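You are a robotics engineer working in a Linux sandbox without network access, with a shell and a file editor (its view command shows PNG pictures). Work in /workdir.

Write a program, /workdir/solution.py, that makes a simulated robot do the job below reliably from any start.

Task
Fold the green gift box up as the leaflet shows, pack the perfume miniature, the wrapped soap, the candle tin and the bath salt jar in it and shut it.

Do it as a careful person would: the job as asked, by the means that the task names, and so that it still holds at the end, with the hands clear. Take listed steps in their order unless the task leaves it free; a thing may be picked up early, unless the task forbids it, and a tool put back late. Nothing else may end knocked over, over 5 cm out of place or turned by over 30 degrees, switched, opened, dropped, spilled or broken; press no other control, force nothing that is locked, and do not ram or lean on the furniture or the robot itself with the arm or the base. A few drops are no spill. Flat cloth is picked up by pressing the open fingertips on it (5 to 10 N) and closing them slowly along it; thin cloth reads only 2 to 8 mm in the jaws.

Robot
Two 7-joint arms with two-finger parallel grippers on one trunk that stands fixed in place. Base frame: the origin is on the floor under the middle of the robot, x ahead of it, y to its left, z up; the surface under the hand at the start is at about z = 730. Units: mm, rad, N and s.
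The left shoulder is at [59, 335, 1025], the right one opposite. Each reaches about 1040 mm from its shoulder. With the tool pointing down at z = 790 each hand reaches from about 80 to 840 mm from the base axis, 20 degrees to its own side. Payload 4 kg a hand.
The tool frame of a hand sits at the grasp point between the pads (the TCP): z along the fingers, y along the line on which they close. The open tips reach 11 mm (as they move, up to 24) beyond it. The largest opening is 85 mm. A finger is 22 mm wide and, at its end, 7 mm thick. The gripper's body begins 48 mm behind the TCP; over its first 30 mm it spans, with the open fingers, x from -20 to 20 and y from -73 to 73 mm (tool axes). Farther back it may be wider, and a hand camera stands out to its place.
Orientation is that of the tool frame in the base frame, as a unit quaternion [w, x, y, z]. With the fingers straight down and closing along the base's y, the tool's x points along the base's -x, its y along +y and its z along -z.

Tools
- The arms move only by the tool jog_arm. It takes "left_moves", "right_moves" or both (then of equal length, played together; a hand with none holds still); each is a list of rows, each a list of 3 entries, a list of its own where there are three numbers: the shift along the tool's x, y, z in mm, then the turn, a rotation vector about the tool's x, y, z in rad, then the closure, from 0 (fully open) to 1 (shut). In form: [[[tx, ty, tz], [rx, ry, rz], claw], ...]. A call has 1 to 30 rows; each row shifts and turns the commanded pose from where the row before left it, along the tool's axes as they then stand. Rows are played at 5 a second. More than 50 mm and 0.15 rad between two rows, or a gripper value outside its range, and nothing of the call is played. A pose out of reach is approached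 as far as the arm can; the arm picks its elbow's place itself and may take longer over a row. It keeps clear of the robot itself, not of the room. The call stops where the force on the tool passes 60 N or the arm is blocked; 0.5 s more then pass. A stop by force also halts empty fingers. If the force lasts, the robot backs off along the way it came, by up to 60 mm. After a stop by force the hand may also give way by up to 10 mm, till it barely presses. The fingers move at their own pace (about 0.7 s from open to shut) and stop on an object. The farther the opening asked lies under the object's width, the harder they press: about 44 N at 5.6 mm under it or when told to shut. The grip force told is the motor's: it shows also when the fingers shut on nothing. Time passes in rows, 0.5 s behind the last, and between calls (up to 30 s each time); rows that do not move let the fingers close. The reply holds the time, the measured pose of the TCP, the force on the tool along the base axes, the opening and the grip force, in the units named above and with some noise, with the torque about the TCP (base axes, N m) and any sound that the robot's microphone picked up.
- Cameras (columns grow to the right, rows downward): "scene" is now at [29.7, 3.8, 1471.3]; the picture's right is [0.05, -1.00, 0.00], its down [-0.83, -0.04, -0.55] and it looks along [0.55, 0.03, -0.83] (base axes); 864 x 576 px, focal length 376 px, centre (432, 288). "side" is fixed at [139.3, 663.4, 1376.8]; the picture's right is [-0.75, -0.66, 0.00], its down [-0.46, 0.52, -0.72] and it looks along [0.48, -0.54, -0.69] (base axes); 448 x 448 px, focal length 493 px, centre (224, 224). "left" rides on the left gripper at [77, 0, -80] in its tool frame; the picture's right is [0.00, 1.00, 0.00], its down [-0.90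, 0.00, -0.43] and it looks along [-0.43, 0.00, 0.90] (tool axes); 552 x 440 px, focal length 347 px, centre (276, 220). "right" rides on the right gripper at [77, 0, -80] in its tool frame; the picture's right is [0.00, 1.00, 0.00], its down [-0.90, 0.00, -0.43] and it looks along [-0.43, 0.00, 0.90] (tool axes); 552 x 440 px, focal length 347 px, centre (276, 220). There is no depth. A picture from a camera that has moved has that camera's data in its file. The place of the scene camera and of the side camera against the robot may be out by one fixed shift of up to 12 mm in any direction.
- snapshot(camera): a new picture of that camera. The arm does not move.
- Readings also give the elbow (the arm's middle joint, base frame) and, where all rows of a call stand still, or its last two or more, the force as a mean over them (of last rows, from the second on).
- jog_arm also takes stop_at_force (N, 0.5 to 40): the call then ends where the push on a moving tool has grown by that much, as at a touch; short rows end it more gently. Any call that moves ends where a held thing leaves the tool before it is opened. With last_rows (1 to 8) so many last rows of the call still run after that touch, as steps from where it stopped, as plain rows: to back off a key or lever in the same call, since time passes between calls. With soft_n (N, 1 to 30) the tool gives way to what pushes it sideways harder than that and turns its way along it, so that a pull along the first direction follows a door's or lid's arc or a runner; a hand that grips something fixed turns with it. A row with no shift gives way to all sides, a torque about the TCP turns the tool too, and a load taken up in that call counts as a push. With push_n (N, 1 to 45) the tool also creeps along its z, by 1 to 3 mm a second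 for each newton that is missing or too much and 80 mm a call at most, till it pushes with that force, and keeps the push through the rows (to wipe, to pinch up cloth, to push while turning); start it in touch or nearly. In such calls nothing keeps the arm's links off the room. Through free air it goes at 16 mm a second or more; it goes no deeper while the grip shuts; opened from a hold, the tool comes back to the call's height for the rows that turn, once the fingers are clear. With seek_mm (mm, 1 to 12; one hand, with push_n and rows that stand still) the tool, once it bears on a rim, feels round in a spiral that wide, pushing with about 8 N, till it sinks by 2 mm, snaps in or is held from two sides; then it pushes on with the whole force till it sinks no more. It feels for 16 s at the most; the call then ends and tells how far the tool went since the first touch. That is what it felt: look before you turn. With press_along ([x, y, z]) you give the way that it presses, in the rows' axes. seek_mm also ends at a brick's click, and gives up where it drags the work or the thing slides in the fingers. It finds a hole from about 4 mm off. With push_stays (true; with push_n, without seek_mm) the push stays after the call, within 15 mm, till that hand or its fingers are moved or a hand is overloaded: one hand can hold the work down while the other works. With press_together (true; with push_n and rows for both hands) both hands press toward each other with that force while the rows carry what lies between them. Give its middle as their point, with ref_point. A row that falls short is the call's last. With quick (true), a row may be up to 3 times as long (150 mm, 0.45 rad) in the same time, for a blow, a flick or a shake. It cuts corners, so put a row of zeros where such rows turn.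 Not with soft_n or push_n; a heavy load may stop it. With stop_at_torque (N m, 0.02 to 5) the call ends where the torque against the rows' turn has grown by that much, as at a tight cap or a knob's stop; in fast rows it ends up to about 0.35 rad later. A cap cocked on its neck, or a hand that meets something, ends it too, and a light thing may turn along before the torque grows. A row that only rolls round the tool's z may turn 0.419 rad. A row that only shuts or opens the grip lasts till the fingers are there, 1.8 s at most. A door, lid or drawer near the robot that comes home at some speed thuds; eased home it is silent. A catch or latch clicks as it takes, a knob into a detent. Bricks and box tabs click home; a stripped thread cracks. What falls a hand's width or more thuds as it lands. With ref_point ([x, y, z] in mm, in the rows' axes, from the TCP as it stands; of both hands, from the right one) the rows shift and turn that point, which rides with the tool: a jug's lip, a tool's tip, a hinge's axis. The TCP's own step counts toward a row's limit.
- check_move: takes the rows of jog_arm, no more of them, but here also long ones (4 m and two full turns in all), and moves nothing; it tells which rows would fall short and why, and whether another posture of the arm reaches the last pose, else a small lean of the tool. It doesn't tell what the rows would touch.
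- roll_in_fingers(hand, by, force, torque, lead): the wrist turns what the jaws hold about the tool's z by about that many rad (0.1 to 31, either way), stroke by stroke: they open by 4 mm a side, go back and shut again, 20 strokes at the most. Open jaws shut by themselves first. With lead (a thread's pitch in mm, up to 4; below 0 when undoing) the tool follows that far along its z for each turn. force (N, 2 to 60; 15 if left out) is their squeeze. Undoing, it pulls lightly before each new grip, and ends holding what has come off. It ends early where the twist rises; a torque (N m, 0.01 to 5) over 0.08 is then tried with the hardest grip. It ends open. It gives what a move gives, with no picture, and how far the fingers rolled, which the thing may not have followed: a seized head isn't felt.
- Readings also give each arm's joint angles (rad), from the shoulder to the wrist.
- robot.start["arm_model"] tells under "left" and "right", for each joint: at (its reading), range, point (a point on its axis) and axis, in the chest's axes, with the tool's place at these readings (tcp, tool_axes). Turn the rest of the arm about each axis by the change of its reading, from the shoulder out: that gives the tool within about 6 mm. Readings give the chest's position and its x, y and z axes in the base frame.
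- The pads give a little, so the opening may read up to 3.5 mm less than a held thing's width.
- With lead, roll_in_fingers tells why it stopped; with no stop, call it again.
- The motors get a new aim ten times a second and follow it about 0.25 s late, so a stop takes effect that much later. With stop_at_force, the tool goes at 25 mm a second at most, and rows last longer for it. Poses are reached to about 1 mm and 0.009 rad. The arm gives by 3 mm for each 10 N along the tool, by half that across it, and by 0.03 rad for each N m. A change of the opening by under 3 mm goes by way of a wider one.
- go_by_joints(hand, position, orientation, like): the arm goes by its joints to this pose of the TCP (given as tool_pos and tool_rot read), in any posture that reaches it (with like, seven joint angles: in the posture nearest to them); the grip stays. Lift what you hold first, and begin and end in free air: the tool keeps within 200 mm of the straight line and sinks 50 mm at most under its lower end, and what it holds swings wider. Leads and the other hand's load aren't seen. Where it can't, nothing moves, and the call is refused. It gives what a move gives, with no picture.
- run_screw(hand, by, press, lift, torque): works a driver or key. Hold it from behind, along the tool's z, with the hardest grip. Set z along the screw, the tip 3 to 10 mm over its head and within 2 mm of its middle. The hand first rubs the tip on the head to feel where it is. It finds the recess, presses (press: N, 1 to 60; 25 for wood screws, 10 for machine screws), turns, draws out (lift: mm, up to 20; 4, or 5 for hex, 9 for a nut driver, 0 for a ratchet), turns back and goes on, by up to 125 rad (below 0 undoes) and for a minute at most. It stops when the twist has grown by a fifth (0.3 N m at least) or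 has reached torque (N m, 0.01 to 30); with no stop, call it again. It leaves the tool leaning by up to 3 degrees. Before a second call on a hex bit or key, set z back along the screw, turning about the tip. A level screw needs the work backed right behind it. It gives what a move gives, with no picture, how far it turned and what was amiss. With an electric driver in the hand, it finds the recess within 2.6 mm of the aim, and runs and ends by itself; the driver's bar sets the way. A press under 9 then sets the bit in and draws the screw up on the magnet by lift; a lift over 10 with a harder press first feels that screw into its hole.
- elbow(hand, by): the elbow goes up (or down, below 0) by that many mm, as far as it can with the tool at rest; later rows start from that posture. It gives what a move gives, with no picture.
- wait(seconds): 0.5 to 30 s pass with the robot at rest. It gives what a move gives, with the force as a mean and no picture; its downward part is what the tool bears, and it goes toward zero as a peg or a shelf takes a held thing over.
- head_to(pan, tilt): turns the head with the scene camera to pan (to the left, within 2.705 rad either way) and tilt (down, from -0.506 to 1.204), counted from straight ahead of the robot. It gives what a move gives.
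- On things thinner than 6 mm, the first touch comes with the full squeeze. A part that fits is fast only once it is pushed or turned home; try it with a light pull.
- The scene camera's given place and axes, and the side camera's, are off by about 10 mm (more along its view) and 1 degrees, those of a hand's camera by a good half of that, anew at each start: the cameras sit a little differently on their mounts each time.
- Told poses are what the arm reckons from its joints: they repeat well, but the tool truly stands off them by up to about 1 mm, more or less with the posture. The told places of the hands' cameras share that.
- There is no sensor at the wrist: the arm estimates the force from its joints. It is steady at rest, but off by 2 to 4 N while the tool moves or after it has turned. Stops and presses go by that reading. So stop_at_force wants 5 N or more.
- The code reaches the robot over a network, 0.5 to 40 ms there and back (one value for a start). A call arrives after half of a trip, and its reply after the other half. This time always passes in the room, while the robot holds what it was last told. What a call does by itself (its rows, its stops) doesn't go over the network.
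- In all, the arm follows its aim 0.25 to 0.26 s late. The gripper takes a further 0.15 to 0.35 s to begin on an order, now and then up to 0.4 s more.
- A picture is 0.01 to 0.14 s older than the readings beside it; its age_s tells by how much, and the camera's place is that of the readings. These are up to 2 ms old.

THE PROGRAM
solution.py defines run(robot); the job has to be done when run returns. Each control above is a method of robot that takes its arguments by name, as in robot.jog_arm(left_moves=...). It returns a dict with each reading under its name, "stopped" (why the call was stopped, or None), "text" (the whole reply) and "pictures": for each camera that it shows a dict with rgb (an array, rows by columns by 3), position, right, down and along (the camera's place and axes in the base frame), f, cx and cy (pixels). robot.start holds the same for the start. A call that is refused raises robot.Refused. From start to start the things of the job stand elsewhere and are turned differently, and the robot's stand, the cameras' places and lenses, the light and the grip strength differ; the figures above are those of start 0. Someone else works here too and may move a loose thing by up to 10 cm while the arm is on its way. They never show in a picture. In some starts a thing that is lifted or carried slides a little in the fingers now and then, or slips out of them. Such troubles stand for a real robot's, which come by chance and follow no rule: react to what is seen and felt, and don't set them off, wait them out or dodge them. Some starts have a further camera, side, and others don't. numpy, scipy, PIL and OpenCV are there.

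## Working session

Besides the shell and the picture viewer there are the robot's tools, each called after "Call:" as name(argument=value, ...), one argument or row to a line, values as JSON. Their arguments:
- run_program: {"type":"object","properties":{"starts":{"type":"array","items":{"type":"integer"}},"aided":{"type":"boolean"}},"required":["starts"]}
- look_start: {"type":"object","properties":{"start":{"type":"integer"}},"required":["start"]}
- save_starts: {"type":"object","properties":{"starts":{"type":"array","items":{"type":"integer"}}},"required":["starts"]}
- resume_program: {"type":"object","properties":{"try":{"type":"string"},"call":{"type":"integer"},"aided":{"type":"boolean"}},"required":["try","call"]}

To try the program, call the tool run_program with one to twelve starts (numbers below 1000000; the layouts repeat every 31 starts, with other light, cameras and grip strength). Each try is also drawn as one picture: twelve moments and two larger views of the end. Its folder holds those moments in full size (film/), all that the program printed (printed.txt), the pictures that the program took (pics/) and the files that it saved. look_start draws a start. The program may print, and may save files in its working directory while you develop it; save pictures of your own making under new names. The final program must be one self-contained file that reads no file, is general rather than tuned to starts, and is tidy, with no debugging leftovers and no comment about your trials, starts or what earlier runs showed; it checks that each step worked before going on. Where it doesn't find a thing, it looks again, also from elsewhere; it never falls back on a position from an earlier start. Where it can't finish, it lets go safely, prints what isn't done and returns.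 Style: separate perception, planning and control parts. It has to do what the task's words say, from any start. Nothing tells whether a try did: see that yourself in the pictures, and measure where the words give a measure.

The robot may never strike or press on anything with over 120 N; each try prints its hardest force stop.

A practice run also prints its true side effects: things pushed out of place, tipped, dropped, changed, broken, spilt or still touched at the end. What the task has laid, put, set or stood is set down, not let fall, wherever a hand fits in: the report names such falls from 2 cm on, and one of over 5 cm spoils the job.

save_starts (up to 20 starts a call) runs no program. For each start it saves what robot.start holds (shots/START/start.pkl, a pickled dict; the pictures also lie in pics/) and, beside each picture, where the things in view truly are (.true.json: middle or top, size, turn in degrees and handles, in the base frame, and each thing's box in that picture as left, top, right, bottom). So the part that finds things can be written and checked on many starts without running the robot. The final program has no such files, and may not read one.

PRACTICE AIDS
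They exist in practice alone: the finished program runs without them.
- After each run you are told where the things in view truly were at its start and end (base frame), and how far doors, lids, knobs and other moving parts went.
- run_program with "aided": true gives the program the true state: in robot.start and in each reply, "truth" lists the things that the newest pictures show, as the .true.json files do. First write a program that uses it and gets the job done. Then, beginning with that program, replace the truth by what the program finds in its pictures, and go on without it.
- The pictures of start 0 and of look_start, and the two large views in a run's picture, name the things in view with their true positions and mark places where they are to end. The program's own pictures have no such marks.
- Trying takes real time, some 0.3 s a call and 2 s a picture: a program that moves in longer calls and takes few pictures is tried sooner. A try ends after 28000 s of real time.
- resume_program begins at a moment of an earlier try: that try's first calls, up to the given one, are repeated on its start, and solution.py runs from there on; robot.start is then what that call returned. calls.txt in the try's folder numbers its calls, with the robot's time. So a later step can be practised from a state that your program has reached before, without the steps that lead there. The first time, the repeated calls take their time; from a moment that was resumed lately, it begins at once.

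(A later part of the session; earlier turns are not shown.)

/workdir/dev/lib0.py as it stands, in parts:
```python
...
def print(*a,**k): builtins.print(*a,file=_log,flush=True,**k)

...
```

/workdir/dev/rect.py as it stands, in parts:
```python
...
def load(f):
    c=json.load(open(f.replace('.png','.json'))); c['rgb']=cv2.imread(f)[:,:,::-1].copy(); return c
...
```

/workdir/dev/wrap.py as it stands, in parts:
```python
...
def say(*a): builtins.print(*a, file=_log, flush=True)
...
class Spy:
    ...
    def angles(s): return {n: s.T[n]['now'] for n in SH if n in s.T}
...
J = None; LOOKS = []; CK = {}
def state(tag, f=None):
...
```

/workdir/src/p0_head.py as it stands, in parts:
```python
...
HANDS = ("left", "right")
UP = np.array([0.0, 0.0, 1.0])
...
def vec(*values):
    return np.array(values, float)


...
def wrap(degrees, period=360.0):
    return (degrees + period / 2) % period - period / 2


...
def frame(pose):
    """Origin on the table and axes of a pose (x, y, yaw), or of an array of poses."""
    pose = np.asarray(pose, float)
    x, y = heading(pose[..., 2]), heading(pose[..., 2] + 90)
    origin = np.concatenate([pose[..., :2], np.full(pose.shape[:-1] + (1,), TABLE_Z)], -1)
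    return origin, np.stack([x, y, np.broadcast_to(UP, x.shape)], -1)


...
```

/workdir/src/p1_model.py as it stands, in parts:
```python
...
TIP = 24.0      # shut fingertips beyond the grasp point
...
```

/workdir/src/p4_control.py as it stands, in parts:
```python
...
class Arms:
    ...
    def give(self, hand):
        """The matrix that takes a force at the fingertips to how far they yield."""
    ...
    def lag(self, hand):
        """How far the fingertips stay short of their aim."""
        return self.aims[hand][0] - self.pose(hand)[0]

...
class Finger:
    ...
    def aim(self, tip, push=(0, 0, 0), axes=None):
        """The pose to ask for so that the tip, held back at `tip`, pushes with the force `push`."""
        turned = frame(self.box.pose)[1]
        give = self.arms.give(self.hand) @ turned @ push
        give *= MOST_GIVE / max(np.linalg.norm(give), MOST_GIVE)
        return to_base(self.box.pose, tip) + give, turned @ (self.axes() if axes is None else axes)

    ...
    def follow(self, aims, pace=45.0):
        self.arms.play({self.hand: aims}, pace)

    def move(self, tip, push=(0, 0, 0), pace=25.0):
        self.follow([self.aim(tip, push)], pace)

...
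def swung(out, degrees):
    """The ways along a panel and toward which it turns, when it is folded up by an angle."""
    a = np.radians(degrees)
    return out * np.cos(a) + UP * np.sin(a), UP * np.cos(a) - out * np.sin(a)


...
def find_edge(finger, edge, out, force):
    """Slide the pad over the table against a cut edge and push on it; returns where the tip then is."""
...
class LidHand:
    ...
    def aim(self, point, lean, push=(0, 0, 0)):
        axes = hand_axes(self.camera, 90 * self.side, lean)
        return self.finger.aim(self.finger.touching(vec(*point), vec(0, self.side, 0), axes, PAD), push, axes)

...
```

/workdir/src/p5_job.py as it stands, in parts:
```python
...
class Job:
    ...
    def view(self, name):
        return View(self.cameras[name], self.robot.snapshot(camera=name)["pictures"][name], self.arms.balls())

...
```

```bash
cd /workdir && cat src/p3*.py
```

```text
# ======================================================================================
# Planning. A hand's pose is the place of its shut fingertips and its axes.
# ======================================================================================

SHOULDERS = {"left": vec(59, 335, 1025), "right": vec(59, -335, 1025)}
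UPPER_ARM, FOREARM = 420.0, 314.0
AWKWARD, IMPOSSIBLE = 1.7, 50.0
GRASP_HEIGHT = 3.0
SHUT_BALLS = hand_balls() - [0, 0, TIP, 0]
OUTER_BALLS = SHUT_BALLS[[0, 2, 5, 7, 12, 18]]


def hand_axes(camera, toward=0.0, lean=0.0):
    """Axes of a hand with its camera to one bearing and its top leaning toward another."""
    upright = np.stack([heading(camera), -heading(camera + 90.0), -UP], 1)
    return turn(heading(toward + 90.0), lean) @ upright


PARKED = {"left": (vec(330, 410, 950), hand_axes(-25)), "right": (vec(330, -410, 950), hand_axes(25))}


def split_axes(axes):
    """The reverse of hand_axes: the camera's bearing and the lean as a rotation vector."""
    across = np.cross(-UP, axes[:, 2])
    lean = unit(across) * np.arcsin(min(np.linalg.norm(across), 1.0))
    return bearing(Rotation.from_rotvec(-lean).apply(axes[:, 0].copy())), lean


def balls_at(tips, axes, balls=SHUT_BALLS):
    return tips[..., None, :] + np.einsum("...ij,bj->...bi", axes, balls[:, :3])


def hands_gap(tips_a, axes_a, tips_b, axes_b):
    apart = balls_at(tips_a, axes_a)[..., None, :] - balls_at(tips_b, axes_b)[..., None, :, :]
    return (np.linalg.norm(apart, axis=-1) - SHUT_BALLS[:, 3:] - SHUT_BALLS[:, 3]).min((-1, -2))


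def excess(value, easy, limit):
    """Cost that grows from 0 at `easy` to 1 at `limit` and leaps beyond."""
    part = np.maximum((value - easy) / (limit - easy), 0)
    return part ** 2 + IMPOSSIBLE * (part > 1)


def forearm_at(hand, tips, axes):
    """Three points from the wrist toward the elbow, with the elbow up."""
    wrist = tips - axes[..., 2] * (TIP + WRIST)
    span = wrist - SHOULDERS[hand]
    reach, along = np.linalg.norm(span, axis=-1, keepdims=True), unit(span)
    upper = (UPPER_ARM ** 2 - FOREARM ** 2 + reach ** 2) / (2 * reach)
    rise = np.sqrt(np.maximum(UPPER_ARM ** 2 - upper ** 2, 0))
    back = unit(along * (upper - reach) + unit(UP - along * along[..., 2:]) * rise)
    return np.stack([wrist + back * length for length in (0, 95, 190)], -2)


def posture(hand, forearm, axes):
    """Reach (mm), wrist bend and wrist roll (degrees) of an arm."""
    forward = unit(forearm[..., 0, :] - forearm[..., 1, :])
    bend = np.degrees(np.arccos(np.clip(np.sum(forward * axes[..., 2], -1), -1, 1)))
    hinge = np.cross(forward, axes[..., 2])
    roll = np.degrees(np.arctan2(np.sum(hinge * axes[..., 0], -1), -np.sum(hinge * axes[..., 1], -1)))
    return np.linalg.norm(forearm[..., 0, :] - SHOULDERS[hand], axis=-1), bend, roll


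def crowding(left, right):
    """Cost of two forearms that are near each other or crossed."""
    apart = np.min([np.sum((left[..., i, :] - right[..., j, :]) ** 2, -1) for i in range(3) for j in range(3)], 0)
    between = (left - right)[..., 0, :2]
    aside = [np.sum(between * unit((arm[..., 0, :] - SHOULDERS[hand])[..., 1::-1]) * [-1, 1], -1)
             for hand, arm in zip(HANDS, (left, right))]
    return excess(np.sqrt(apart), 165, 112) + excess(np.maximum(*aside), 70, 10)


@dataclass
class Block:
    """Something to keep clear of: a cuboid on the table whose -y face may lean back."""
    pose: np.ndarray
    size: tuple
    slope: float = 0.0

    def gap(self, points):
        x, y, z = np.moveaxis(to_local(self.pose, points), -1, 0)
        before = (self.slope * z - self.size[1] / 2 - y) / np.hypot(1, self.slope)
        outside = np.stack([abs(x) - self.size[0] / 2, np.maximum(before, y - self.size[1] / 2), z - self.size[2]])
        return np.linalg.norm(np.maximum(outside, 0), axis=0) + np.minimum(outside.max(0), 0)

    def corners(self):
        return to_base(self.pose, [(x * self.size[0] / 2, y * self.size[1] / 2, 0) for x in (-1, 1) for y in (-1, 1)])


class Room:
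    """The things round the box, and the part of the table that is known to be there."""

    BORNE = vec(*[(x, y, 0) for x in (-90, 90) for y in (-72, 225)])

    def __init__(self):
        self.blocks = {"trunk": Block(vec(0, 0, 0), (260, 500, 900))}
        self.table = np.empty((0, 3))

    def add(self, name, block):
        self.blocks[name] = block
        self.note_table(block.corners())

    def note_table(self, points):
        points = np.concatenate([self.table, points])
        self.table = points[ConvexHull(points[:, :2]).vertices]

    def gap(self, points, ignore=None):
        return np.min([block.gap(points) for name, block in self.blocks.items() if name != ignore], 0)

    def over_edge(self, points):
        return hull_distance(self.table, points)

    def strain(self, hand, tips, axes, ignore=None):
        """Cost of a hand's pose: reach, wrist angles and nearness to things."""
        reach, bend, roll = posture(hand, forearm_at(hand, tips, axes), axes)
        gap = (self.gap(balls_at(tips, axes, OUTER_BALLS), ignore) - OUTER_BALLS[:, 3]).min(-1)
        return (excess(reach, 620, 720) + excess(reach, 370, 280) + excess(bend, 38, 16) + excess(bend, 95, 112)
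                + excess(abs(roll), 120, 158) + excess(gap, 35, 8))


def glide(room, hand, start, end):
    """Tips and axes from one pose to another, turning whichever way round is easier on the wrist."""
    (first, first_lean), (last, last_lean) = split_axes(start[1]), split_axes(end[1])
    short = wrap(last - first)

    def poses(swing, count):
        leans = Rotation.from_rotvec(np.linspace(first_lean, last_lean, count)).as_matrix()
        return np.linspace(start[0], end[0], count), leans @ [hand_axes(c) for c in np.linspace(first, first + swing, count)]
    swing = min((short, short - np.copysign(360, short)),
                key=lambda swing: room.strain(hand, *poses(swing, 25)).mean() + abs(swing) / 1000)
    turned = np.radians(abs(swing)) + np.linalg.norm(last_lean - first_lean)
    return lambda count: poses(swing, count + 1), int(max(np.linalg.norm(end[0] - start[0]) / 44, turned / 0.135)) + 1


def transit(room, starts, ends):
    """Paths for both hands from one pair of poses to another, clear of each other and of the room."""
    def apart(poses, hand, distance):
        wrists = {h: tip - axes[:, 2] * 150 for h, (tip, axes) in poses.items()}
        return poses[hand][0] + unit((wrists[hand] - wrists[other(hand)]) * [1, 1, 0]) * distance, poses[hand][1]

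    def homeward(poses, hand, distance):
        way = PARKED[hand][0] - poses[hand][0]
        return poses[hand][0] + unit(way) * min(distance, np.linalg.norm(way)), poses[hand][1]

    def together(firsts, lasts):
        glides = {hand: glide(room, hand, firsts[hand], lasts[hand]) for hand in HANDS}
        count = max(count for _, count in glides.values())
        return {hand: poses(count) for hand, (poses, _) in glides.items()}

    def cost(legs):
        left, right = ([np.concatenate([leg[hand][part] for leg in legs]) for part in (0, 1)] for hand in HANDS)
        costs = (excess(hands_gap(*left, *right), 35, 5) + room.strain("left", *left) + room.strain("right", *right)
                 + crowding(forearm_at("left", *left), forearm_at("right", *right)))
        return costs.max() + costs.sum() / 30 + len(costs) / 100

    options = []
    for dodge, distance in [(apart, 0), (apart, 60), (apart, 130), (homeward, 100), (homeward, 220), (homeward, 600)]:
        first, last = ({hand: dodge(poses, hand, distance) for hand in HANDS} for poses in (starts, ends))
        ways_out = [together(starts, first), together(last, ends)] if distance else []
        for halfway in [[]] + [[{hand: last[hand], other(hand): first[other(hand)]}] for hand in HANDS]:
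            stops = [first] + halfway + [last]
            options.append(ways_out[:1] + [together(*pair) for pair in zip(stops, stops[1:])] + ways_out[1:])
    legs = min(options, key=cost)
    return {hand: [pose for leg in legs for pose in list(zip(*leg[hand]))[1:]] for hand in HANDS}


def viewpoint(room, hand, target, distance, turns):
    """The easiest pose from which the hand's camera looks at a target; `turns` are counted from the arm's way."""
    ahead = bearing(target - SHOULDERS[hand])
    poses = []
    for swing, lean in itertools.product(turns, (0, 10, 20, 30, 40)):
        axes = hand_axes(ahead + swing, ahead + 180, lean)
        poses.append((target - axes @ (CAMERA_PLACE + CAMERA_VIEW * distance), axes, lean / 60))
    return min(poses, key=lambda pose: room.strain(hand, *pose[:2]) + pose[2])[:2]


def spread_out(poses, points):
    """Box-frame points (any shape) at each of many box poses."""
    origins, frames = frame(poses)
    return np.einsum("pij,...j->p...i", frames, points) + origins.reshape(-1, *[1] * (points.ndim - 1), 3)


class Role:
    """The ways in which one hand can play its part: for each, its key poses in the box frame and a cost."""

    def __init__(self, ways, costs=None):
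        self.tips = np.array([[tip for tip, _ in way] for way in ways], float)
        self.axes = np.array([[axes for _, axes in way] for way in ways])
        self.costs = np.zeros(len(ways)) if costs is None else np.array(costs, float)

    def keep(self, which):
        self.tips, self.axes, self.costs = self.tips[which], self.axes[which], self.costs[which]

    def at(self, room, hand, poses):
        """For each box pose and way: the cost, and the forearm's places."""
        tips, axes = spread_out(poses, self.tips), np.einsum("pij,nkjl->pnkil", frame(poses)[1], self.axes)
        return room.strain(hand, tips, axes).max(-1) + self.costs, forearm_at(hand, tips, axes)


def working(tips, options):
    """Passing the tips with one attitude. An option is (camera, toward, lean, shift of the tips, cost)."""
    return Role([[(np.add(tip, shift), hand_axes(*attitude)) for tip in tips] for *attitude, shift, _ in options],
                [option[-1] for option in options])


def upright(tips, cameras):
    return working(tips, [(camera, 0, 0, 0, 0) for camera in cameras])


def edge_on(tips, outward, play):
    """Pushing at a card's edge: the hand may turn or lean along the edge, and shift along it."""
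    attitudes = [(0, 0, 0), (-30, 0, 0.3), (30, 0, 0.3), (0, -14, 0.4), (0, 14, 0.4)]
    return working(tips, [(outward + side + twist, outward + 90, lean, heading(outward + 90) * shift,
                           cost + abs(shift) / 200) for side in (0, 180) for twist, lean, cost in attitudes
                          for shift in {0, -play, play}])


def holding(spots, angles):
    """Pressing on one of the spots at any lean that clears the standing panels."""
    leans = [(0, 0), *itertools.product(range(0, 360, 45), (14, 27))]
    options = list(itertools.product(enumerate(spots), range(0, 360, 45), leans))
    role = Role([[((*spot, CARD + lean / 6), hand_axes(camera, toward, lean))]
                 for (_, spot), camera, (toward, lean) in options],
                [0.15 * rank + lean / 150 for (rank, _), _, (_, lean) in options])
    edges = to_local((0, 0, 0), BLANK.edges((0, 0, 0), angles)[::3])
    edges = np.concatenate([edges[edges[:, 2] > 12], [(0, 0, -999)]])
    gap = cKDTree(edges).query(balls_at(role.tips[:, 0], role.axes[:, 0]))[0] - SHUT_BALLS[:, 3]
    role.costs += excess(gap.min(1), 16, 4)
    return role


@dataclass
class Stance:
    """Which hand does what in a step: its key poses in the box frame."""
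    cost: float
    worker: str
    keys: dict


class Step:
    """One step of the leaflet: what moves, the hinge angles it should leave, and the hands' parts."""

    def __init__(self, picture, name, motion, where, leaves, goal, worker, helper=None):
        self.name, self.motion, self.where, self.leaves, self.goal = name, motion, where, leaves, goal
        self.picture, self.worker, self.helper = picture, worker, helper
        if helper:
            gap = hands_gap(worker.tips[:, None], worker.axes[:, None], helper.tips, helper.axes).min(-1)
            aside = np.abs(np.cross(unit(worker.tips[:, 0] - worker.tips[:, -1])[:, None],
                                    worker.tips[:, None, 0] - helper.tips[:, 0])[..., 2])
            pairs = excess(gap, 38, 8) + helper.costs + (motion == "raise_flap") * excess(aside, 0, 60)
            useful = (pairs < 1.3).any(0)
            self.pairs = (pairs - helper.costs)[:, useful]
            helper.keep(useful)

    def choices(self, room, poses):
        """The likeliest choices at each box pose: costs, and for each the hand, its way and the helper's way."""
        costs, choices, rows = [], [], np.arange(len(poses))[:, None]
        for number, hand in enumerate(HANDS):
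            cost, arm = self.worker.at(room, hand, poses)
            if self.motion == "pack":
                cost = cost + room.strain(hand, to_base(room.blocks["board"].pose, UP * 90), PARKED[hand][1])
            way = helper_way = np.indices(cost.shape)[1]
            if self.helper:
                helper_cost, helper_arm = self.helper.at(room, other(hand), poses)
                cost = (cost[:, :, None] + helper_cost[:, None] + self.pairs).reshape(len(poses), -1)
                best = np.argpartition(cost, min(80, cost.shape[1] - 1))[:, :80]
                way, helper_way = np.unravel_index(best, self.pairs.shape)
                arms = {hand: arm[rows, way], other(hand): helper_arm[rows, helper_way]}
                cost = cost[rows, best] + crowding(**arms).max(-1)
            costs.append(cost)
            choices.append(np.stack([np.full_like(way, number), way, helper_way], -1))
        return np.concatenate(costs, 1), np.concatenate(choices, 1)

    def stance(self, room, pose):
        costs, choices = self.choices(room, pose[None])
        hand, way, helper_way = choices[0, np.argmin(costs)]
        keys = {HANDS[hand]: list(zip(self.worker.tips[way], self.worker.axes[way]))}
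        if self.helper:
            keys[HANDS[1 - hand]] = list(zip(self.helper.tips[helper_way], self.helper.axes[helper_way]))
        return Stance(costs.min(), HANDS[hand], keys)


def leaflet_steps():
    """The steps in the leaflet's order."""
    steps, angles, sides = [], {}, (("left", -1), ("right", 1))

    def add(picture, name, motion, where, leaves, goal, worker, spots=None):
        angles.update(leaves)
        steps.append(Step(picture, name, motion, where, leaves, goal, worker, spots and holding(spots, angles)))

    def add_flap(picture, name, hinge, outward, length, leaves, goal, spots):
        tips = [vec(*hinge, 0) + heading(outward) * out + UP * z for out, z in ((length + 22, 1), (-16, 10))]
        add(picture, name, "raise_flap", (heading(outward), length), leaves, {name: goal},
            edge_on(tips, outward, 30), spots)

    for side, s in sides:
        leaves = {side + " side": 89, side + " front ear": -38, side + " back ear": -38}
        add_flap(2, side + " side", (s * 96.5, 0), 90 - s * 90, 38.5, leaves, (83, 93), [(-s * 5, 0), (-s * 30, 0), (-s * 52, 0)])
    ear_options = [(camera, toward, lean, 0, lean / 40 + camera % 180 / 600) for camera in range(0, 360, 90)
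                   for toward, lean in ((0, 0), (0, 12), (90, 12), (180, 12), (270, 12))]
    for (side, sx), (end, sy) in itertools.product(sides, (("back", 1), ("front", -1))):
        name = f"{side} {end} ear"
        tips = [(sx * 140, sy * 70, 10), (sx * 96, sy * 112, 12), (sx * 68, sy * 52, 16)]
        add(3, name, "swing_ear", (sx, sy), {name: 92 if sy > 0 else 80}, {name: (85, 112) if sy > 0 else (70, 100)},
            working(tips, ear_options), [(-sx * 5, -sy * 10), (-sx * 40, -sy * 35)])
    add(4, "front wall", "roll_wall", (), {"front wall": 87, "wall top": 88, "inner wall": 60},
        {"front wall": (78, 98), "wall top": (70, 100), "inner wall": (40, 110)},
        edge_on([(0, -180, 1), (0, -88, 65), (0, -38, 14)], 270, 0), [(0, 35), (0, 52), (-35, 45), (35, 45)])
    add(5, "tabs", "lock_wall", (), {"front wall": 90, "wall top": 88, "inner wall": 91, "left side": 89,
                                  "right side": 89, "left front ear": 90, "right front ear": 90},
        {"front wall": (85, 96)}, upright([(0, -62, 5), (0, -73, 42)], (0, 180)))
    for side, s in sides:
        add_flap(6, side + " wing", (s * 92, 196), 90 - s * 90, 29.5, {side + " wing": 91}, (86, 104),
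                 [(-s * 5, 196), (-s * 30, 196), (-s * 52, 196)])
    add_flap(6, "flap", (0, 257.7), 90, 30, {"flap": 52}, (42, 66), [(0, 165), (0, 145), (0, 125)])
    add(6.5, "goods", "pack", (), {}, {}, upright([(x, y, 10) for x in (-42, 42) for y in (-27, 28)], range(0, 360, 90)))
    back = [((0, 300, 1), 0), ((0, 160, 120), 20), ((0, 118, 8), 20), ((0, 82, 25), 16), ((0, 72, 42), 0)]
    front = [((2, -22, 5), 10)] * 3 + [((0, -87, 8), 28), ((0, -72, 45), 3)]
    twists = (0, -15, 15, -30, 30)
    steps.append(Step(7, "lid", "shut_lid", (), {"back wall": 88, "lid": 93, "flap": 86},
                      {"back wall": (82, 96), "lid": (84, 102)},
                      Role([[(tip, hand_axes(90, 90, lean)) for tip, lean in back]]),
                      Role([[(tip, hand_axes(270 + twist, 270, lean)) for tip, lean in front] for twist in twists],
                           [abs(twist) / 50 for twist in twists])))
    return steps


def due(steps):
    """The steps that may come next: those of the first one's picture in the leaflet."""
    return [step for step in steps if step.picture == steps[0].picture]


def pose_costs(room, steps, poses):
    """For each box pose, the cost of going on there; steps that need the box moved again count as AWKWARD."""
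    total, alive = np.zeros(len(poses)), np.ones(len(poses), bool)
    for number, (_, group) in enumerate(itertools.groupby(steps, lambda step: step.picture)):
        group = list(group)
        costs = np.full((len(group), len(poses)), AWKWARD)
        for first in range(0, alive.sum(), 200):
            chunk = np.flatnonzero(alive)[first:first + 200]
            costs[:, chunk] = [step.choices(room, poses[chunk])[0].min(1) for step in group]
        total += np.minimum(costs, AWKWARD).sum(0) + (number == 0) * costs.min(0)
        alive &= costs.max(0) < AWKWARD
    return total


def plan_grasp(room, good, place, foot_z, box_pose, neighbours):
    """(hand, its pose at the good, its axes at the slot in the box frame), for the least strain."""
    tip = vec(*place[:2], foot_z + GRASP_HEIGHT)
    slot = to_base(box_pose, (*good.slot, CARD + GRASP_HEIGHT))
    cameras = np.arange(0, 360, 15) if good.is_round else place[2] + vec(90, 270)
    options = []
    for hand in HANDS:
        def at_good(camera):
            fingers = tip + np.outer((-1, 1), heading(camera + 90)) * (good.size[0] / 2 + 14) + UP * 12
            gap = min([block.gap(fingers).min() for block in neighbours] + [99]) - 12
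            return room.strain(hand, tip, hand_axes(camera), ignore="board") + excess(gap, 12, -6)

        def at_slot(camera):
            return room.strain(hand, slot, hand_axes(box_pose[2] + camera))
        pick, put = min(cameras, key=at_good), min((90, 270) if good.is_round else (0, 180), key=at_slot)
        options.append((at_good(pick) + at_slot(put), hand, (tip, hand_axes(pick)), hand_axes(put)))
    return min(options, key=lambda option: option[0])[1:]


def slide_route(room, pose, angles, steps):
    """Where to slide the box for the steps: (gain, hand, its grip on a standing side, box poses on the way)."""
    ticks = [np.arange(-400, 401, 20.0)] * 2 + [np.arange(-210, 211, 10.0)]
    ticks = [t[(t == 0) | ((t + at > low) & (t + at < high))] + at
             for t, at, low, high in zip(ticks, pose, (280, -200, -999), (720, 420, 999))]
    shape = tuple(map(len, ticks))
    poses = np.stack(np.meshgrid(*ticks, indexing="ij"), -1).reshape(-1, 3)
    start = np.argmin(np.abs(poses - pose).sum(1))
    outline = to_local(pose, BLANK.edges(pose, angles)[BLANK.is_cut][::5]) * [1, 1, 0]
    gap = room.gap(spread_out(poses, outline)).min(1)
    hazard = excess(gap, 35, min(8, gap[start] - 1)) + excess(room.over_edge(poses), -60, 0)
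    index = np.arange(len(poses)).reshape(shape)
    padded = np.pad(index, 1, constant_values=-1)
    links = []
    for move in itertools.product((0, 1, 2), repeat=3):
        ends = padded[tuple(slice(m, m + n) for m, n in zip(move, shape))]
        links.append(np.stack([index, ends])[:, (ends >= 0) & (ends != index)])
    first, second = np.concatenate(links, 1)
    lengths = np.linalg.norm((poses[first] - poses[second]) * [1, 1, 3], axis=1)
    routes = []
    for hand, (side, s), camera in itertools.product(HANDS, (("left", -1), ("right", 1)), (90, 270)):
        if 70 < angles.get(side + " side", 0) < 105:
            grip = upright([(s * 96.5, 0, 12)], [camera])
            cost = hazard + grip.at(room, hand, poses)[0][:, 0]
            free = (cost[first] < IMPOSSIBLE) & (cost[second] < IMPOSSIBLE)
            graph = csr_matrix(((lengths * (1 + cost[second]))[free], (first[free], second[free])), (len(poses),) * 2)
            routes.append((hand, grip, *dijkstra(graph, indices=start, return_predecessors=True)))
    if not routes:
        return 0.0, None, None, []
    effort = np.array([route[2] for route in routes]) / 1200
    borne = room.over_edge(spread_out(poses, room.BORNE)).max(1) < 3
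    goals = np.flatnonzero((np.isfinite(effort.min(0)) & borne & (gap > 25)) | (index.ravel() == start))
    totals = pose_costs(room, steps, poses[goals]) + effort.min(0)[goals]
    way = [goals[np.argmin(totals)]]
    hand, grip, _, previous = routes[np.argmin(effort[:, way[0]])]
    while way[-1] != start:
        way.append(previous[way[-1]])
    gain = pose_costs(room, steps, pose[None])[0] - totals.min()
    return gain, hand, (grip.tips[0, 0], grip.axes[0, 0]), poses[way[::-1]]
```

```bash
cd /workdir && cat dev/wrap.py dev/x1.py dev/build.py dev/logs.sh dev/pt.py; ls runs | tail -20
```

```text
# ---------------- dev wrapper
import builtins, pickle, time, traceback, base64, zlib, functools
np.set_printoptions(suppress=True, precision=1, linewidth=220)
_log = open('log.txt', 'w')
def say(*a): builtins.print(*a, file=_log, flush=True)
TN = {'left lid wing': 'left wing', 'right lid wing': 'right wing', 'lid flap': 'flap'}
SH = {'left side':'Ls','right side':'Rs','left front ear':'Lfe','right front ear':'Rfe','left back ear':'Lbe','right back ear':'Rbe','front wall':'FW','wall top':'WT','inner wall':'IW','back wall':'BW','lid':'Lid','left wing':'Lw','right wing':'Rw','flap':'Fl'}
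class Spy:
    def __init__(s, r):
        s.r = r; s.start = r.start; s.Refused = r.Refused; s.n = 0; s.T = {}; s.shots = 0; s.clock = r.start.get('clock', 0); s.note(r.start)
    def note(s, rep):
        s.clock = rep.get('clock', s.clock)
        for t in rep.get('truth') or []:
            n = t['name'].replace('green gift box ', ''); s.T[TN.get(n, n)] = t
    def __getattr__(s, k):
        f = getattr(s.r, k)
        def g(**kw):
            s.n += 1; rep = f(**kw); s.note(rep)
            if k == 'snapshot': s.shots += 1
            else:
                odd = [l for l in rep['text'].split('\n') if ': [' not in l and 'grip_' not in l and 'clock' not in l and 'joints allow' not in l and l.strip() not in ('stopped: no', 'stopped: None', '')]
                if odd: say('    #%d' % s.n, ' / '.join(odd)[:200])
            return rep
        return g
    def angles(s): return {n: s.T[n]['now'] for n in SH if n in s.T}
    def pose(s):
        b = s.T.get('green gift box'); return b and vec(*b['centre'][:2], b['yaw'])
def angs(a, only=None): return ' '.join('%s%.0f' % (SH[n], v) for n, v in a.items() if (abs(v) > 1.5 if only is None else n in only))
J = None; LOOKS = []; CK = {}
def state(tag, f=None):
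    s = '  %-10s t%.0f ' % (tag, J.robot.clock) + angs(J.robot.angles(), getattr(J, 'focus', None))
    b = J.robot.T.get('green gift box')
    if b and b['tilt']: s += ' tilt%d' % b['tilt']
    for h in ([f.hand] if f else HANDS):
        t = to_local(J.box.pose, J.arms.pose(h)[0])
        if t[2] < 150:
            F = np.linalg.solve(J.arms.give(h), J.arms.lag(h)) @ frame(J.box.pose)[1]
            s += ' |%s %.1f,%.1f,%.1f F%.0f,%.0f,%.0f' % (h[0], *t, *F) + (' w%.1f' % J.arms.width(h) if J.arms.width(h) > .5 else '')
    say(s)
def traced(name):
    f = globals()[name]
    def g(*a, **k):
        try: return f(*a, **k)
        finally: state(name)
    globals()[name] = g
for _n in TRACE: traced(_n)
_wait = Arms.wait
def wait(s, seconds):
    _wait(s, seconds)
    if 'wait' in OPT: state('wait')
Arms.wait = wait
_view = Job.view
def view(s, name):
    v = _view(s, name); v.shot = s.robot.shots; return v
Job.view = view
_track = Box.track
def track(s, views, moved=(), *a, **k):
    before = (s.pose.copy(), dict(s.angles)); t0 = time.process_time(); ok = _track(s, views, moved, *a, **k); R = J.robot; tp, ta = R.pose(), R.angles()
    LOOKS.append(dict(views=[(v.camera.name, v.shot, v.balls, v.camera.mount.copy(), v.camera.gains) for v in views], before=before, moved=list(moved), pose=tp, angles=ta, est=(s.pose.copy(), dict(s.angles)), step=getattr(J, 'stepname', ''), things={g.name: R.T.get(g.name) for g in GOODS}))
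    pickle.dump(LOOKS, open('looks.pkl', 'wb'))
    if tp is not None:
        e = s.pose - tp; e[2] = wrap(e[2])
        if moved or not ok or np.abs(e).max() > 2 or 'looks' in OPT:
            say('  look%d' % (len(LOOKS) - 1), ''.join(v.camera.name[0] for v in views), '' if ok else 'LOST', 'err', e, ' '.join('%s%.0f/%.0f' % (SH[n], s.angles.get(n, 0), ta.get(n, np.nan)) for n in SH if n in moved or abs(s.angles.get(n, 0) - ta.get(n, 0)) > 8 and n in ta), '%.1fs' % (time.process_time() - t0))
        if 'truepose' in OPT and (not ok or np.abs(e).max() > 3): s.pose = tp; ok = True
        if 'trueangles' in OPT: s.angles.update({n: v for n, v in ta.items() if abs(v) > 3 or n in s.angles})
    elif moved or not ok:
        say('  look%d' % (len(LOOKS) - 1), '' if ok else 'LOST', s.pose, angs(s.angles, moved))
    return ok
Box.track = track
def logged(name, text):
    f = getattr(Job, name)
    def g(s, *a, **k):
        t = text(s, *a)
        if t: say(t)
        return f(s, *a, **k)
    setattr(Job, name, g)
def steptext(s, step, stance):
    s.focus = set(step.leaves) if step.name not in ('lid',) else {'back wall', 'lid', 'flap', 'left wing', 'right wing'}; s.stepname = step.name
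    def d(h):
        c, l = split_axes(stance.keys[h][0][1]); return '%s %s cam%.0f lean%.0f@%.0f' % (h[0], stance.keys[h][0][0][:2].astype(int).tolist(), c, np.degrees(np.linalg.norm(l)), bearing(l) - 90)
    return '#%d t%.0f %s cost %.1f box %s: ' % (s.robot.n, s.robot.clock, step.name.upper(), stance.cost, s.box.pose.astype(int).tolist()) + '; '.join(map(d, stance.keys))
for _n in ('raise_flap', 'swing_ear', 'roll_wall', 'lock_wall', 'shut_lid', 'pack'): logged(_n, steptext)
logged('slide_box', lambda s, h, g, p: '#%d t%.0f SLIDE %s %s -> %s' % (s.robot.n, s.robot.clock, h, p[0].astype(int).tolist(), p[-1].astype(int).tolist()))
logged('pack_good', lambda s, g, *a: ' #%d t%.0f %s' % (s.robot.n, s.robot.clock, g.name))
_spot = Job.spot
def spot(s, view, good, *a, **k):
    ok = _spot(s, view, good, *a, **k); t = s.robot.T.get(good.name)
    if not ok: say('   not seen', good.name)
    elif t:
        c = to_base((*t['centre'][:2], t['yaw']), (0, -9.5 if good is GOODS[0] else 0, 0)); p = s.places[good]; e = p[:2] - c[:2]; a = wrap(p[2] - t['yaw'], 1 if good.is_round else 180)
        if np.abs(e).max() > 2.5 or abs(a) > 4 or t['tilt']: say('   seen', good.name, e, round(a), 'tilt', t['tilt'])
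    return ok
Job.spot = spot
_T = Trouble.__init__
def _tinit(s, *a):
    say('  !! #%d t%.0f' % (J.robot.n, J.robot.clock), *a); Exception.__init__(s, *a)
    if J.box.pose is not None: state('trouble')
Trouble.__init__ = _tinit
_advance = Job.advance
def advance(s, *a, **k):
    if s.todo[0].name in STOP: raise SystemExit
    s.arms.wait(0.5)
    d = dict(aims=s.arms.aims, openings=s.arms.openings, model=s.arms.model, pose=s.box.pose, angles=s.box.angles, todo=[x.name for x in s.todo], tries=s.tries, places={g.name: p for g, p in s.places.items()},
             cams={n: (c.mount, c.gains) for n, c in s.cameras.items()}, blocks={n: (b.pose, b.size, b.slope) for n, b in s.room.blocks.items()}, table=s.room.table)
    CK[s.robot.n] = pickle.dumps(d); pickle.dump(CK, open('ck.pkl', 'wb')); say('@%d' % s.robot.n) if 'ck' in OPT else 0
    return _advance(s, *a, **k)
Job.advance = advance
_init = Job.__init__
def init(s, robot):
    global J
    J = s
    if RESUME:
        d = pickle.loads(zlib.decompress(base64.b64decode(RESUME))); robot.start = dict(robot.start, arm_model=d['model'])
    _init(s, robot)
    if RESUME:
        s.arms.aims, s.arms.openings, s.box.pose, s.box.angles, s.tries = d['aims'], d['openings'], d['pose'], d['angles'], d['tries']
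        s.todo = [x for x in s.todo if x.name in d['todo']]; s.places = {g: d['places'][g.name] for g in GOODS if g.name in d['places']}
        for n, (m, g) in d['cams'].items(): s.cameras[n].mount, s.cameras[n].gains = m, g
        s.room.blocks = {n: Block(*b) for n, b in d['blocks'].items()}; s.room.table = d['table']; s.survey = lambda: None; robot.n = RESUME_AT
Job.__init__ = init
_run = run
def run(robot):
    t0 = time.time(); R = Spy(robot)
    try: _run(R)
    except (SystemExit, Trouble): pass
    except Exception: say(traceback.format_exc())
    say('END #%d t%.0f real %.0f cpu %.0f' % (R.n, R.clock, time.time() - t0, time.process_time()), angs(R.angles()), 'todo', [x.name for x in J.todo][:3])
def lift_edge(finger, hinge, out, length, force, lead, rows):
    force=12
    pivot = find_edge(finger, hinge + out * length, out, force) - out * length + UP * 0.5; state('edge')
    aims = []
    for angle in np.linspace(0, 61, rows + 1)[1:]:
        along, ahead = swung(out, angle)
        tip = pivot + along * length + ahead * lead * np.interp(angle, [0, 14, 25, 60], [0, 0.7, 0.9, 0.4])
        aims.append(finger.aim(tip, -along * force * np.interp(angle, [25, 60], [1, 0.8])))
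    for k in range(0,rows,3):
        finger.follow(aims[k:k+3]); state('arc')
def roll_wall(finger):
    out = vec(0, -1, 0); J.focus|={'left side','right side','left front ear'}
    for y, z in ((-108, 68), (-98, 66), (-88, 65), (-78, 64)):
        finger.follow([finger.aim(vec(0, y, z) + finger.stand_off(out))]); state('up')
    aims=[]
    for angle in np.arange(35, 181, 5.0):
        along, ahead = swung(out, 90 + angle)
        pivot = vec(0, -76.5, 39.5) + 7 * swung(out, 90 + angle / 2)[0]
        aims.append(finger.aim(finger.touching(pivot + along * 28 - ahead * CARD / 2, -ahead, corners=PAD), ahead * 6))
    for k in range(0,30,3):
        finger.follow(aims[k:k+3]); state('b%d'%(45+5*k)); say('      box',to_local(J.box.pose,(*J.robot.pose()[:2],0))[:2])
    finger.move(vec(0, -36, 14), pace=6); state('off')
TRIES=1
"""build.py [final] [opt=a,b] [trace=a,b] [stop=a] [resume=DIR:CALL] [extra=file]"""
import sys,glob,pickle,zlib,base64
A=dict((a.split('=',1)+[''])[:2] for a in sys.argv[1:])
s='\n\n'.join(open(f).read().rstrip('\n')+'\n' for f in sorted(glob.glob('/workdir/src/p*.py')))
if 'final' not in A:
    L=lambda k:[x.replace('_',' ') if k=='stop' else x for x in A.get(k,'').split(',') if x]
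    R,at='',0
    if 'resume' in A:
        d,at=A['resume'].split(':'); ck=pickle.load(open(glob.glob(f'/workdir/runs/{d}/ck.pkl')[0],'rb')); at=max(k for k in ck if k<=int(at)); print('resume at',at,pickle.loads(ck[at])['todo'][:2]); R=base64.b64encode(zlib.compress(ck[at])).decode()
    s+=f'\nOPT={L("opt")}; TRACE={L("trace")}; STOP={L("stop")}; RESUME={R!r}; RESUME_AT={at}\n'+open('/workdir/dev/wrap.py').read()
    if 'extra' in A: s+=open(A['extra']).read()
compile(s,'solution.py','exec'); open('/workdir/solution.py','w').write(s)
#!/bin/bash
cd /workdir; n=${1:-$(ls runs | sort -V | tail -1 | cut -d_ -f1)}; date; for d in runs/${n}_*; do echo "== $d"; cut -c1-${2:-210} $d/log.txt; done
import sys,glob,json,time,pickle,os
import numpy as np
np.set_printoptions(suppress=True,precision=2,linewidth=200)
exec(''.join(open(f).read() for f in sorted(glob.glob('/workdir/src/p[0-3]*.py'))))
def pic(f):
    c=json.load(open(f.replace('.png','.json'))); c['rgb']=cv2.imread(f)[:,:,::-1].copy(); return c
def ownballs(p,w=0):
    ax=np.stack([p['right'],p['down'],p['along']],1); M=np.array([[0,-.9,-.43],[1,0,0],[0,-.43,.9]]); M=Rotation.from_matrix(M).as_matrix()
    R=ax@M.T; t=np.array(p['position'])-R@[77,0,-80]; b=hand_balls(w); return np.c_[b[:,:3]@R.T+t,b[:,3]]
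def draw(o,sc=1.5):
    im=cv2.resize(np.clip(o.view.rgb,0,255).astype(np.uint8),None,fx=sc,fy=sc)
    for p,t,f in zip(o.pixels,o.targets,o.found):
        cv2.circle(im,tuple(np.round(((p+.5)*sc-.5)*8).astype(int)),8,(255,255,0) if f else (255,0,0),-1,cv2.LINE_AA,3)
    return im
def sheet(ims,cols,f='/workdir/v/m.png'):
    h=max(i.shape[0] for i in ims); w=max(i.shape[1] for i in ims); W=np.zeros((h*((len(ims)+cols-1)//cols),w*cols,3),np.uint8)
    for k,i in enumerate(ims): W[k//cols*h:k//cols*h+i.shape[0],k%cols*w:k%cols*w+i.shape[1]]=i
    cv2.imwrite(f,W[:,:,::-1])
def calib(s):
    d=f'/workdir/runs/042_start{s}/pics/'; C={n:Camera(n) for n in('scene','left','right')}
    sc=View(C['scene'],pic(sorted(glob.glob(d+'*scene.png'))[1]),[]); t=time.time()
    score,pose=search_box(sc,{},vec(550,80),350,np.arange(-180,180,5)); pose,_,o=fit_box([sc],pose,{},spans=(15,8,4)); print('coarse',score,pose,agreement(o),time.time()-t)
    V=[]
    for h in HANDS:
        if h=='left' and s==1: pass
        for f in sorted(glob.glob(d+f'*_{h}.png'))[1:4]:
            p=pic(f); V.append(View(C[h],p,ownballs(p)))
    return C,sc,V,pose
033_start22
034_start22
035_start22
036_start22
037_start22
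038_start22
039_start22
040_start22
041_start22
042_start1
042_start13
042_start21
042_start5
043_start1
043_start21
043_start3
044_start1
044_start21
044_start3
045_start1
```

```bash
cd /workdir && python3 - <<'E'
import re
b=open('dev/build.py').read()
old=b[b.index("    R,at='',0"):b.index("    s+=f'")]
new='''    R=[]
    for x in L('resume'):
        d,at=x.split(':'); ck=pickle.load(open(f'/workdir/runs/{d}/ck.pkl','rb')); at=max(k for k in ck if k<=int(at)); print(d,'resume at',at,pickle.loads(ck[at])['todo'][:2]); R.append((at,base64.b64encode(zlib.compress(ck[at])).decode()))
'''
b=b.replace(old,new).replace("; RESUME_AT={at}","")
open('dev/build.py','w').write(b)
w=open('dev/wrap.py').read()
w=w.replace("d = pickle.loads(zlib.decompress(base64.b64decode(RESUME))); robot.start","RESUME_AT, d = min(((at, pickle.loads(zlib.decompress(base64.b64decode(r)))) for at, r in RESUME), key=lambda c: sum(np.linalg.norm(c[1]['aims'][h][0] + UP * TIP - robot.start[h + '_tool_pos']) for h in HANDS)); robot.start")
open('dev/wrap.py','w').write(w)
E
cat > dev/x1.py <<'E'
def lift_edge(finger, hinge, out, length, force, lead, rows):
    force=11
    tip = find_edge(finger, hinge + out * length, out, force); state('edge')
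    finger.move(tip, -out * 4 - UP * 18, pace=5); state('down')
    finger.move(tip, -out * (force+5) - UP * 18, pace=5); state('sunk')
    pivot = tip - out * length
    aims = []
    for angle in np.linspace(0, 61, rows + 1):
        along, ahead = swung(out, angle)
        tip = pivot + along * length + ahead * lead * np.interp(angle, [0, 14, 25, 60], [0, 0.7, 0.9, 0.4])
        aims.append(finger.aim(tip, -along * force * np.interp(angle, [25, 60], [1, 0.8])))
    finger.follow(aims[:10]); state('arc')
    finger.follow(aims[10:]); state('arc')
    raise SystemExit
TRIES=1
E
python3 dev/build.py opt=trueangles resume=044_start1:143,044_start21:145 extra=dev/x1.py
```

```text
044_start1 resume at 143 ['front wall', 'tabs']
044_start21 resume at 145 ['front wall', 'tabs']
```

Call:
resume_program(
  try="044_start1",
  call=143,
  aided=true,
)

```text
start 1: the program ran to its end; ended at 231 s after 17 calls; force stops 0; side effects: coffret is still touched; coffret inner is still touched; picture: runs/046_start1/film.png
truly, at the start (base frame, mm): green gift box middle [487.0, 192.0, 731.0], turned 47.0 degrees; perfume miniature middle [560.0, -215.0, 749.0], turned 176.0 degrees; green gift box inside top [486.0, 193.0, 733.0], turned 47.0 degrees; wrapped soap middle [477.0, -208.0, 749.0], turned 180.0 degrees; candle tin middle [568.0, -115.0, 750.0], turned 176.0 degrees; bath salt jar middle [484.0, -109.0, 751.0], turned 176.0 degrees; goods board middle [522.0, -164.0, 734.0], turned 176.0 degrees; green gift box back wall middle [418.0, 257.0, 731.0], turned to -0.0 degrees (shut 90.0, open 0.0); green gift box right side middle [567.0, 276.0, 731.0], turned to 0.0 degrees (shut 90.0, open 0.0); green gift box right back ear middle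 [497.0, 341.0, 731.0], turned to 0.0 degrees (shut 90.0, open 0.0); green gift box front wall middle [557.0, 126.0, 731.0], turned to -0.0 degrees (shut 90.0, open 0.0); green gift box lid middle [352.0, 319.0, 731.0], turned to 0.0 degrees (shut 90.0, open 0.0); green gift box right front ear middle [637.0, 210.0, 731.0], turned to 0.0 degrees (shut 90.0, open 0.0); green gift box left side middle [408.0, 108.0, 731.0], turned to 0.0 degrees (shut 90.0, open 0.0); green gift box right lid wing middle [423.0, 398.0, 731.0], turned to 0.0 degrees (shut 90.0, open 0.0); green gift box left back ear middle [339.0, 173.0, 731.0], turned to 0.0 degrees (shut 90.0, open 0.0)
truly, at the end (base frame, mm): green gift box middle [486.0, 192.0, 731.0], turned 46.0 degrees; perfume miniature middle [560.0, -215.0, 749.0], turned 176.0 degrees; green gift box inside top [484.0, 193.0, 733.0], turned 46.0 degrees; wrapped soap middle [477.0, -208.0, 749.0], turned 180.0 degrees; candle tin middle [568.0, -115.0, 750.0], turned 176.0 degrees; bath salt jar middle [484.0, -109.0, 751.0], turned 176.0 degrees; green gift box inner wall middle [566.0, 116.0, 783.0], turned to 13.1 degrees (shut 90.0, open 0.0); green gift box back wall middle [416.0, 258.0, 731.0], turned to 0.2 degrees (shut 90.0, open 0.0); green gift box wall top middle [561.0, 120.0, 762.0], turned to 14.7 degrees (shut 90.0, open 0.0); green gift box right back ear middle [487.0, 299.0, 754.0], turned to 91.9 degrees (shut 90.0, open 0.0); green gift box front wall middle [551.0, 130.0, 746.0], turned to 47.1 degrees (shut 90.0, open 0.0); green gift box left back ear middle [381.0, 185.0, 753.0], turned to 95.4 degrees (shut 90.0, open 0.0); green gift box right side middle [555.0, 265.0, 750.0], turned to 78.6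 degrees (shut 90.0, open 0.0); green gift box left front ear middle [489.0, 83.0, 753.0], turned to 79.5 degrees (shut 90.0, open 0.0); green gift box left side middle [417.0, 120.0, 750.0], turned to 82.5 degrees (shut 90.0, open 0.0); green gift box right front ear middle [596.0, 194.0, 755.0], turned to 77.5 degrees (shut 90.0, open 0.0)
truly, parts that move: green gift box back wall turns from 90 (shut) to 0 (open) degrees: -0 at the start, -0 to 0.2 on the way, 0.2 at the end; green gift box right side turns from 90 (shut) to 0 (open) degrees: 0 at the start, 0 to 78.6 on the way, 78.6 at the end; green gift box right back ear turns from 90 (shut) to 0 (open) degrees: 0 at the start, 0 to 92 on the way, 91.9 at the end; green gift box front wall turns from 90 (shut) to 0 (open) degrees: -0 at the start, -0 to 47.1 on the way, 47.1 at the end; green gift box lid turns from 90 (shut) to 0 (open) degrees: 0 at the start, 0 to 0 on the way, 0 at the end; green gift box right front ear turns from 90 (shut) to 0 (open) degrees: 0 at the start, 0 to 77.5 on the way, 77.5 at the end; green gift box left side turns from 90 (shut) to 0 (open) degrees: 0 at the start, 0 to 82.5 on the way, 82.5 at the end; green gift box right lid wing turns from 90 (shut) to 0 (open) degrees: 0 at the start, 0 to 0 on the way, 0 at the end
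```

```bash
cd /workdir && dev/logs.sh
```

```text
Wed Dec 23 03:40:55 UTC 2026
== runs/046_start1
#144 t211 FRONT WALL cost 0.6 box [487, 191, 46]: r [0, -180] cam-90 lean14@-180; l [0, 35] cam90 lean27@45
  edge       t223 FW-0 WT-0 IW-0 |l 1.0,34.4,6.4 F-1,-1,-25 |r 0.1,-168.6,0.7 F-0,11,-2
  down       t225 FW-0 WT-0 IW-0 |l 1.0,34.6,6.5 F-1,-1,-25 |r 0.1,-168.5,0.6 F-0,4,-18
  sunk       t226 FW-0 WT-0 IW-0 |l 1.0,34.6,6.4 F-1,-1,-25 |r 0.1,-168.4,0.7 F-0,15,-17
  arc        t228 FW17 WT15 IW13 |l 1.0,35.5,6.2 F-1,-3,-25 |r -0.7,-155.1,40.5 F-1,8,-2
  arc        t231 FW47 WT15 IW13 |l 1.0,35.5,6.2 F-1,-3,-25 |r -0.6,-125.8,69.5 F-1,5,-4
END #160 t231 real 43 cpu 5 Ls82 Rs79 Lfe80 Rfe78 Lbe95 Rbe92 FW47 WT15 IW13 todo ['front wall', 'tabs', 'left wing']
```

Call:
resume_program(
  try="044_start21",
  call=145,
  aided=true,
)

```text
start 21: the program ran to its end; ended at 236 s after 17 calls; force stops 0; side effects: coffret is still touched; picture: runs/047_start21/film.png
truly, at the start (base frame, mm): green gift box middle [603.0, -65.0, 731.0], turned -56.0 degrees; perfume miniature middle [396.0, -268.0, 749.0], turned -34.0 degrees; green gift box inside top [604.0, -64.0, 733.0], turned -56.0 degrees; wrapped soap middle [466.0, -315.0, 749.0], turned -30.0 degrees; candle tin middle [340.0, -351.0, 750.0], turned -34.0 degrees; bath salt jar middle [410.0, -398.0, 751.0], turned -34.0 degrees; green gift box left front ear middle [458.0, -24.0, 731.0], turned to 0.0 degrees (shut 90.0, open 0.0); green gift box left side middle [538.0, 31.0, 731.0], turned to 0.0 degrees (shut 90.0, open 0.0); green gift box inner wall middle [487.0, -143.0, 731.0], turned to 0.0 degrees (shut 90.0, open 0.0); green gift box wall top middle [505.0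, -131.0, 731.0], turned to -0.0 degrees (shut 90.0, open 0.0); green gift box front wall middle [523.0, -119.0, 731.0], turned to -0.0 degrees (shut 90.0, open 0.0); goods board middle [404.0, -331.0, 734.0], turned -34.0 degrees; green gift box left back ear middle [617.0, 84.0, 731.0], turned to 0.0 degrees (shut 90.0, open 0.0); green gift box right front ear middle [587.0, -215.0, 731.0], turned to 0.0 degrees (shut 90.0, open 0.0); green gift box back wall middle [682.0, -11.0, 731.0], turned to -0.0 degrees (shut 90.0, open 0.0); green gift box right side middle [667.0, -161.0, 731.0], turned to 0.0 degrees (shut 90.0, open 0.0)
truly, at the end (base frame, mm): green gift box middle [602.0, -66.0, 731.0], turned -56.0 degrees; perfume miniature middle [396.0, -268.0, 749.0], turned -34.0 degrees; green gift box inside top [604.0, -65.0, 733.0], turned -56.0 degrees; wrapped soap middle [466.0, -315.0, 749.0], turned -30.0 degrees; candle tin middle [340.0, -351.0, 750.0], turned -34.0 degrees; bath salt jar middle [410.0, -398.0, 751.0], turned -34.0 degrees; green gift box back wall middle [681.0, -12.0, 731.0], turned to 0.3 degrees (shut 90.0, open 0.0); green gift box left back ear middle [618.0, 39.0, 753.0], turned to 94.6 degrees (shut 90.0, open 0.0); green gift box right back ear middle [704.0, -90.0, 752.0], turned to 95.9 degrees (shut 90.0, open 0.0); green gift box wall top middle [504.0, -132.0, 732.0], turned to -0.3 degrees (shut 90.0, open 0.0); green gift box inner wall middle [486.0, -144.0, 732.0], turned to -0.0 degrees (shut 90.0, open 0.0); green gift box front wall middle [523.0, -120.0, 732.0], turned to 0.1 degrees (shut 90.0, open 0.0); green gift box left side middle [546.0, 16.0, 750.0], turned to 81.7 degrees (shut 90.0, open 0.0);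 green gift box right front ear middle [579.0, -173.0, 753.0], turned to 76.3 degrees (shut 90.0, open 0.0); green gift box left front ear middle [495.0, -46.0, 754.0], turned to 77.9 degrees (shut 90.0, open 0.0); green gift box right side middle [657.0, -148.0, 751.0], turned to 83.8 degrees (shut 90.0, open 0.0)
truly, parts that move: green gift box left front ear turns from 90 (shut) to 0 (open) degrees: 0 at the start, -75.3 to 147.6 on the way, 77.9 at the end; green gift box left side turns from 90 (shut) to 0 (open) degrees: 0 at the start, 0 to 159.6 on the way, 81.7 at the end; green gift box inner wall turns from 90 (shut) to 0 (open) degrees: 0 at the start, 0 to 0 on the way, -0 at the end; green gift box wall top turns from 90 (shut) to 0 (open) degrees: -0 at the start, -0.3 to -0 on the way, -0.3 at the end; green gift box front wall turns from 90 (shut) to 0 (open) degrees: -0 at the start, -0 to 0.1 on the way, 0.1 at the end; green gift box left back ear turns from 90 (shut) to 0 (open) degrees: 0 at the start, -75.2 to 164.5 on the way, 94.6 at the end; green gift box right front ear turns from 90 (shut) to 0 (open) degrees: 0 at the start, -78.3 to 149.5 on the way, 76.3 at the end; green gift box back wall turns from 90 (shut) to 0 (open) degrees: -0 at the start, -0 to 0.3 on the way, 0.3 at the end
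```

```bash
cd /workdir && dev/logs.sh
```

```text
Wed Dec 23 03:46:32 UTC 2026
== runs/047_start21
#146 t216 FRONT WALL cost 1.3 box [602, -66, -55]: r [0, -180] cam-60 lean0@-90; l [0, 52] cam135 lean27@-225
  edge       t229 FW-0 WT-0 IW-0 |l -1.9,49.2,7.4 F-0,-3,-25 |r 1.0,-169.9,-0.1 F-1,10,-2
  down       t230 FW-0 WT-0 IW-0 |l -1.9,49.2,7.4 F-0,-3,-25 |r 1.0,-169.9,-0.3 F-1,4,-18
  sunk       t231 FW-0 WT-0 IW-0 |l -1.9,49.3,7.4 F-0,-3,-25 |r 1.0,-169.9,-0.2 F-1,16,-18
  arc        t234 FW0 WT-0 IW-0 |l -1.9,49.5,7.4 F-0,-3,-25 |r 0.8,-152.3,41.8 F-1,1,-0
  arc        t236 FW0 WT-0 IW-0 |l -2.0,49.4,7.4 F-0,-3,-25 |r -0.2,-126.6,68.2 F0,2,-0
END #162 t236 real 34 cpu 4 Ls82 Rs84 Lfe78 Rfe76 Lbe95 Rbe96 todo ['front wall', 'tabs', 'left wing']
```

```bash
cd /workdir && cat > dev/x1.py <<'E'
def fine(tag,finger):
    A=J.robot.angles(); t=finger.tip(); F = np.linalg.solve(J.arms.give(finger.hand), J.arms.lag(finger.hand)) @ frame(J.box.pose)[1]
    a=np.cumsum(np.radians([A[n] for n in('front wall','wall top','inner wall')])); L=vec(38,7,36.5)
    say('  %-6s FW%.1f WT%.1f IW%.1f'%(tag,A['front wall'],A['wall top'],A['inner wall']),'edge z %.1f'%(L@np.sin(a)),'tip',t[1:],'F',F[1:])
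def lift_edge(finger, hinge, out, length, force, lead, rows):
    force=10
    tip = find_edge(finger, hinge + out * length, out, force); J.view('scene'); fine('edge',finger)
    for H in (8,14):
        for z in np.arange(2,H+1,2 if H<10 else 4):
            finger.move(tip+UP*z-out*z*z/150, -out*force, pace=2); fine('z%d'%z,finger)
        finger.move(tip+UP*z-out*z*z/150, pace=1.5); finger.move(tip+UP*z+out*3, pace=2); fine('off',finger)
        finger.move(tip+out*3, -UP*2,pace=5); finger.move(tip, -out*force-UP*2, pace=4); fine('again',finger)
    raise SystemExit
TRIES=1
E
python3 dev/build.py opt=trueangles resume=044_start1:143,044_start21:145 extra=dev/x1.py
```

```text
044_start1 resume at 143 ['front wall', 'tabs']
044_start21 resume at 145 ['front wall', 'tabs']
```

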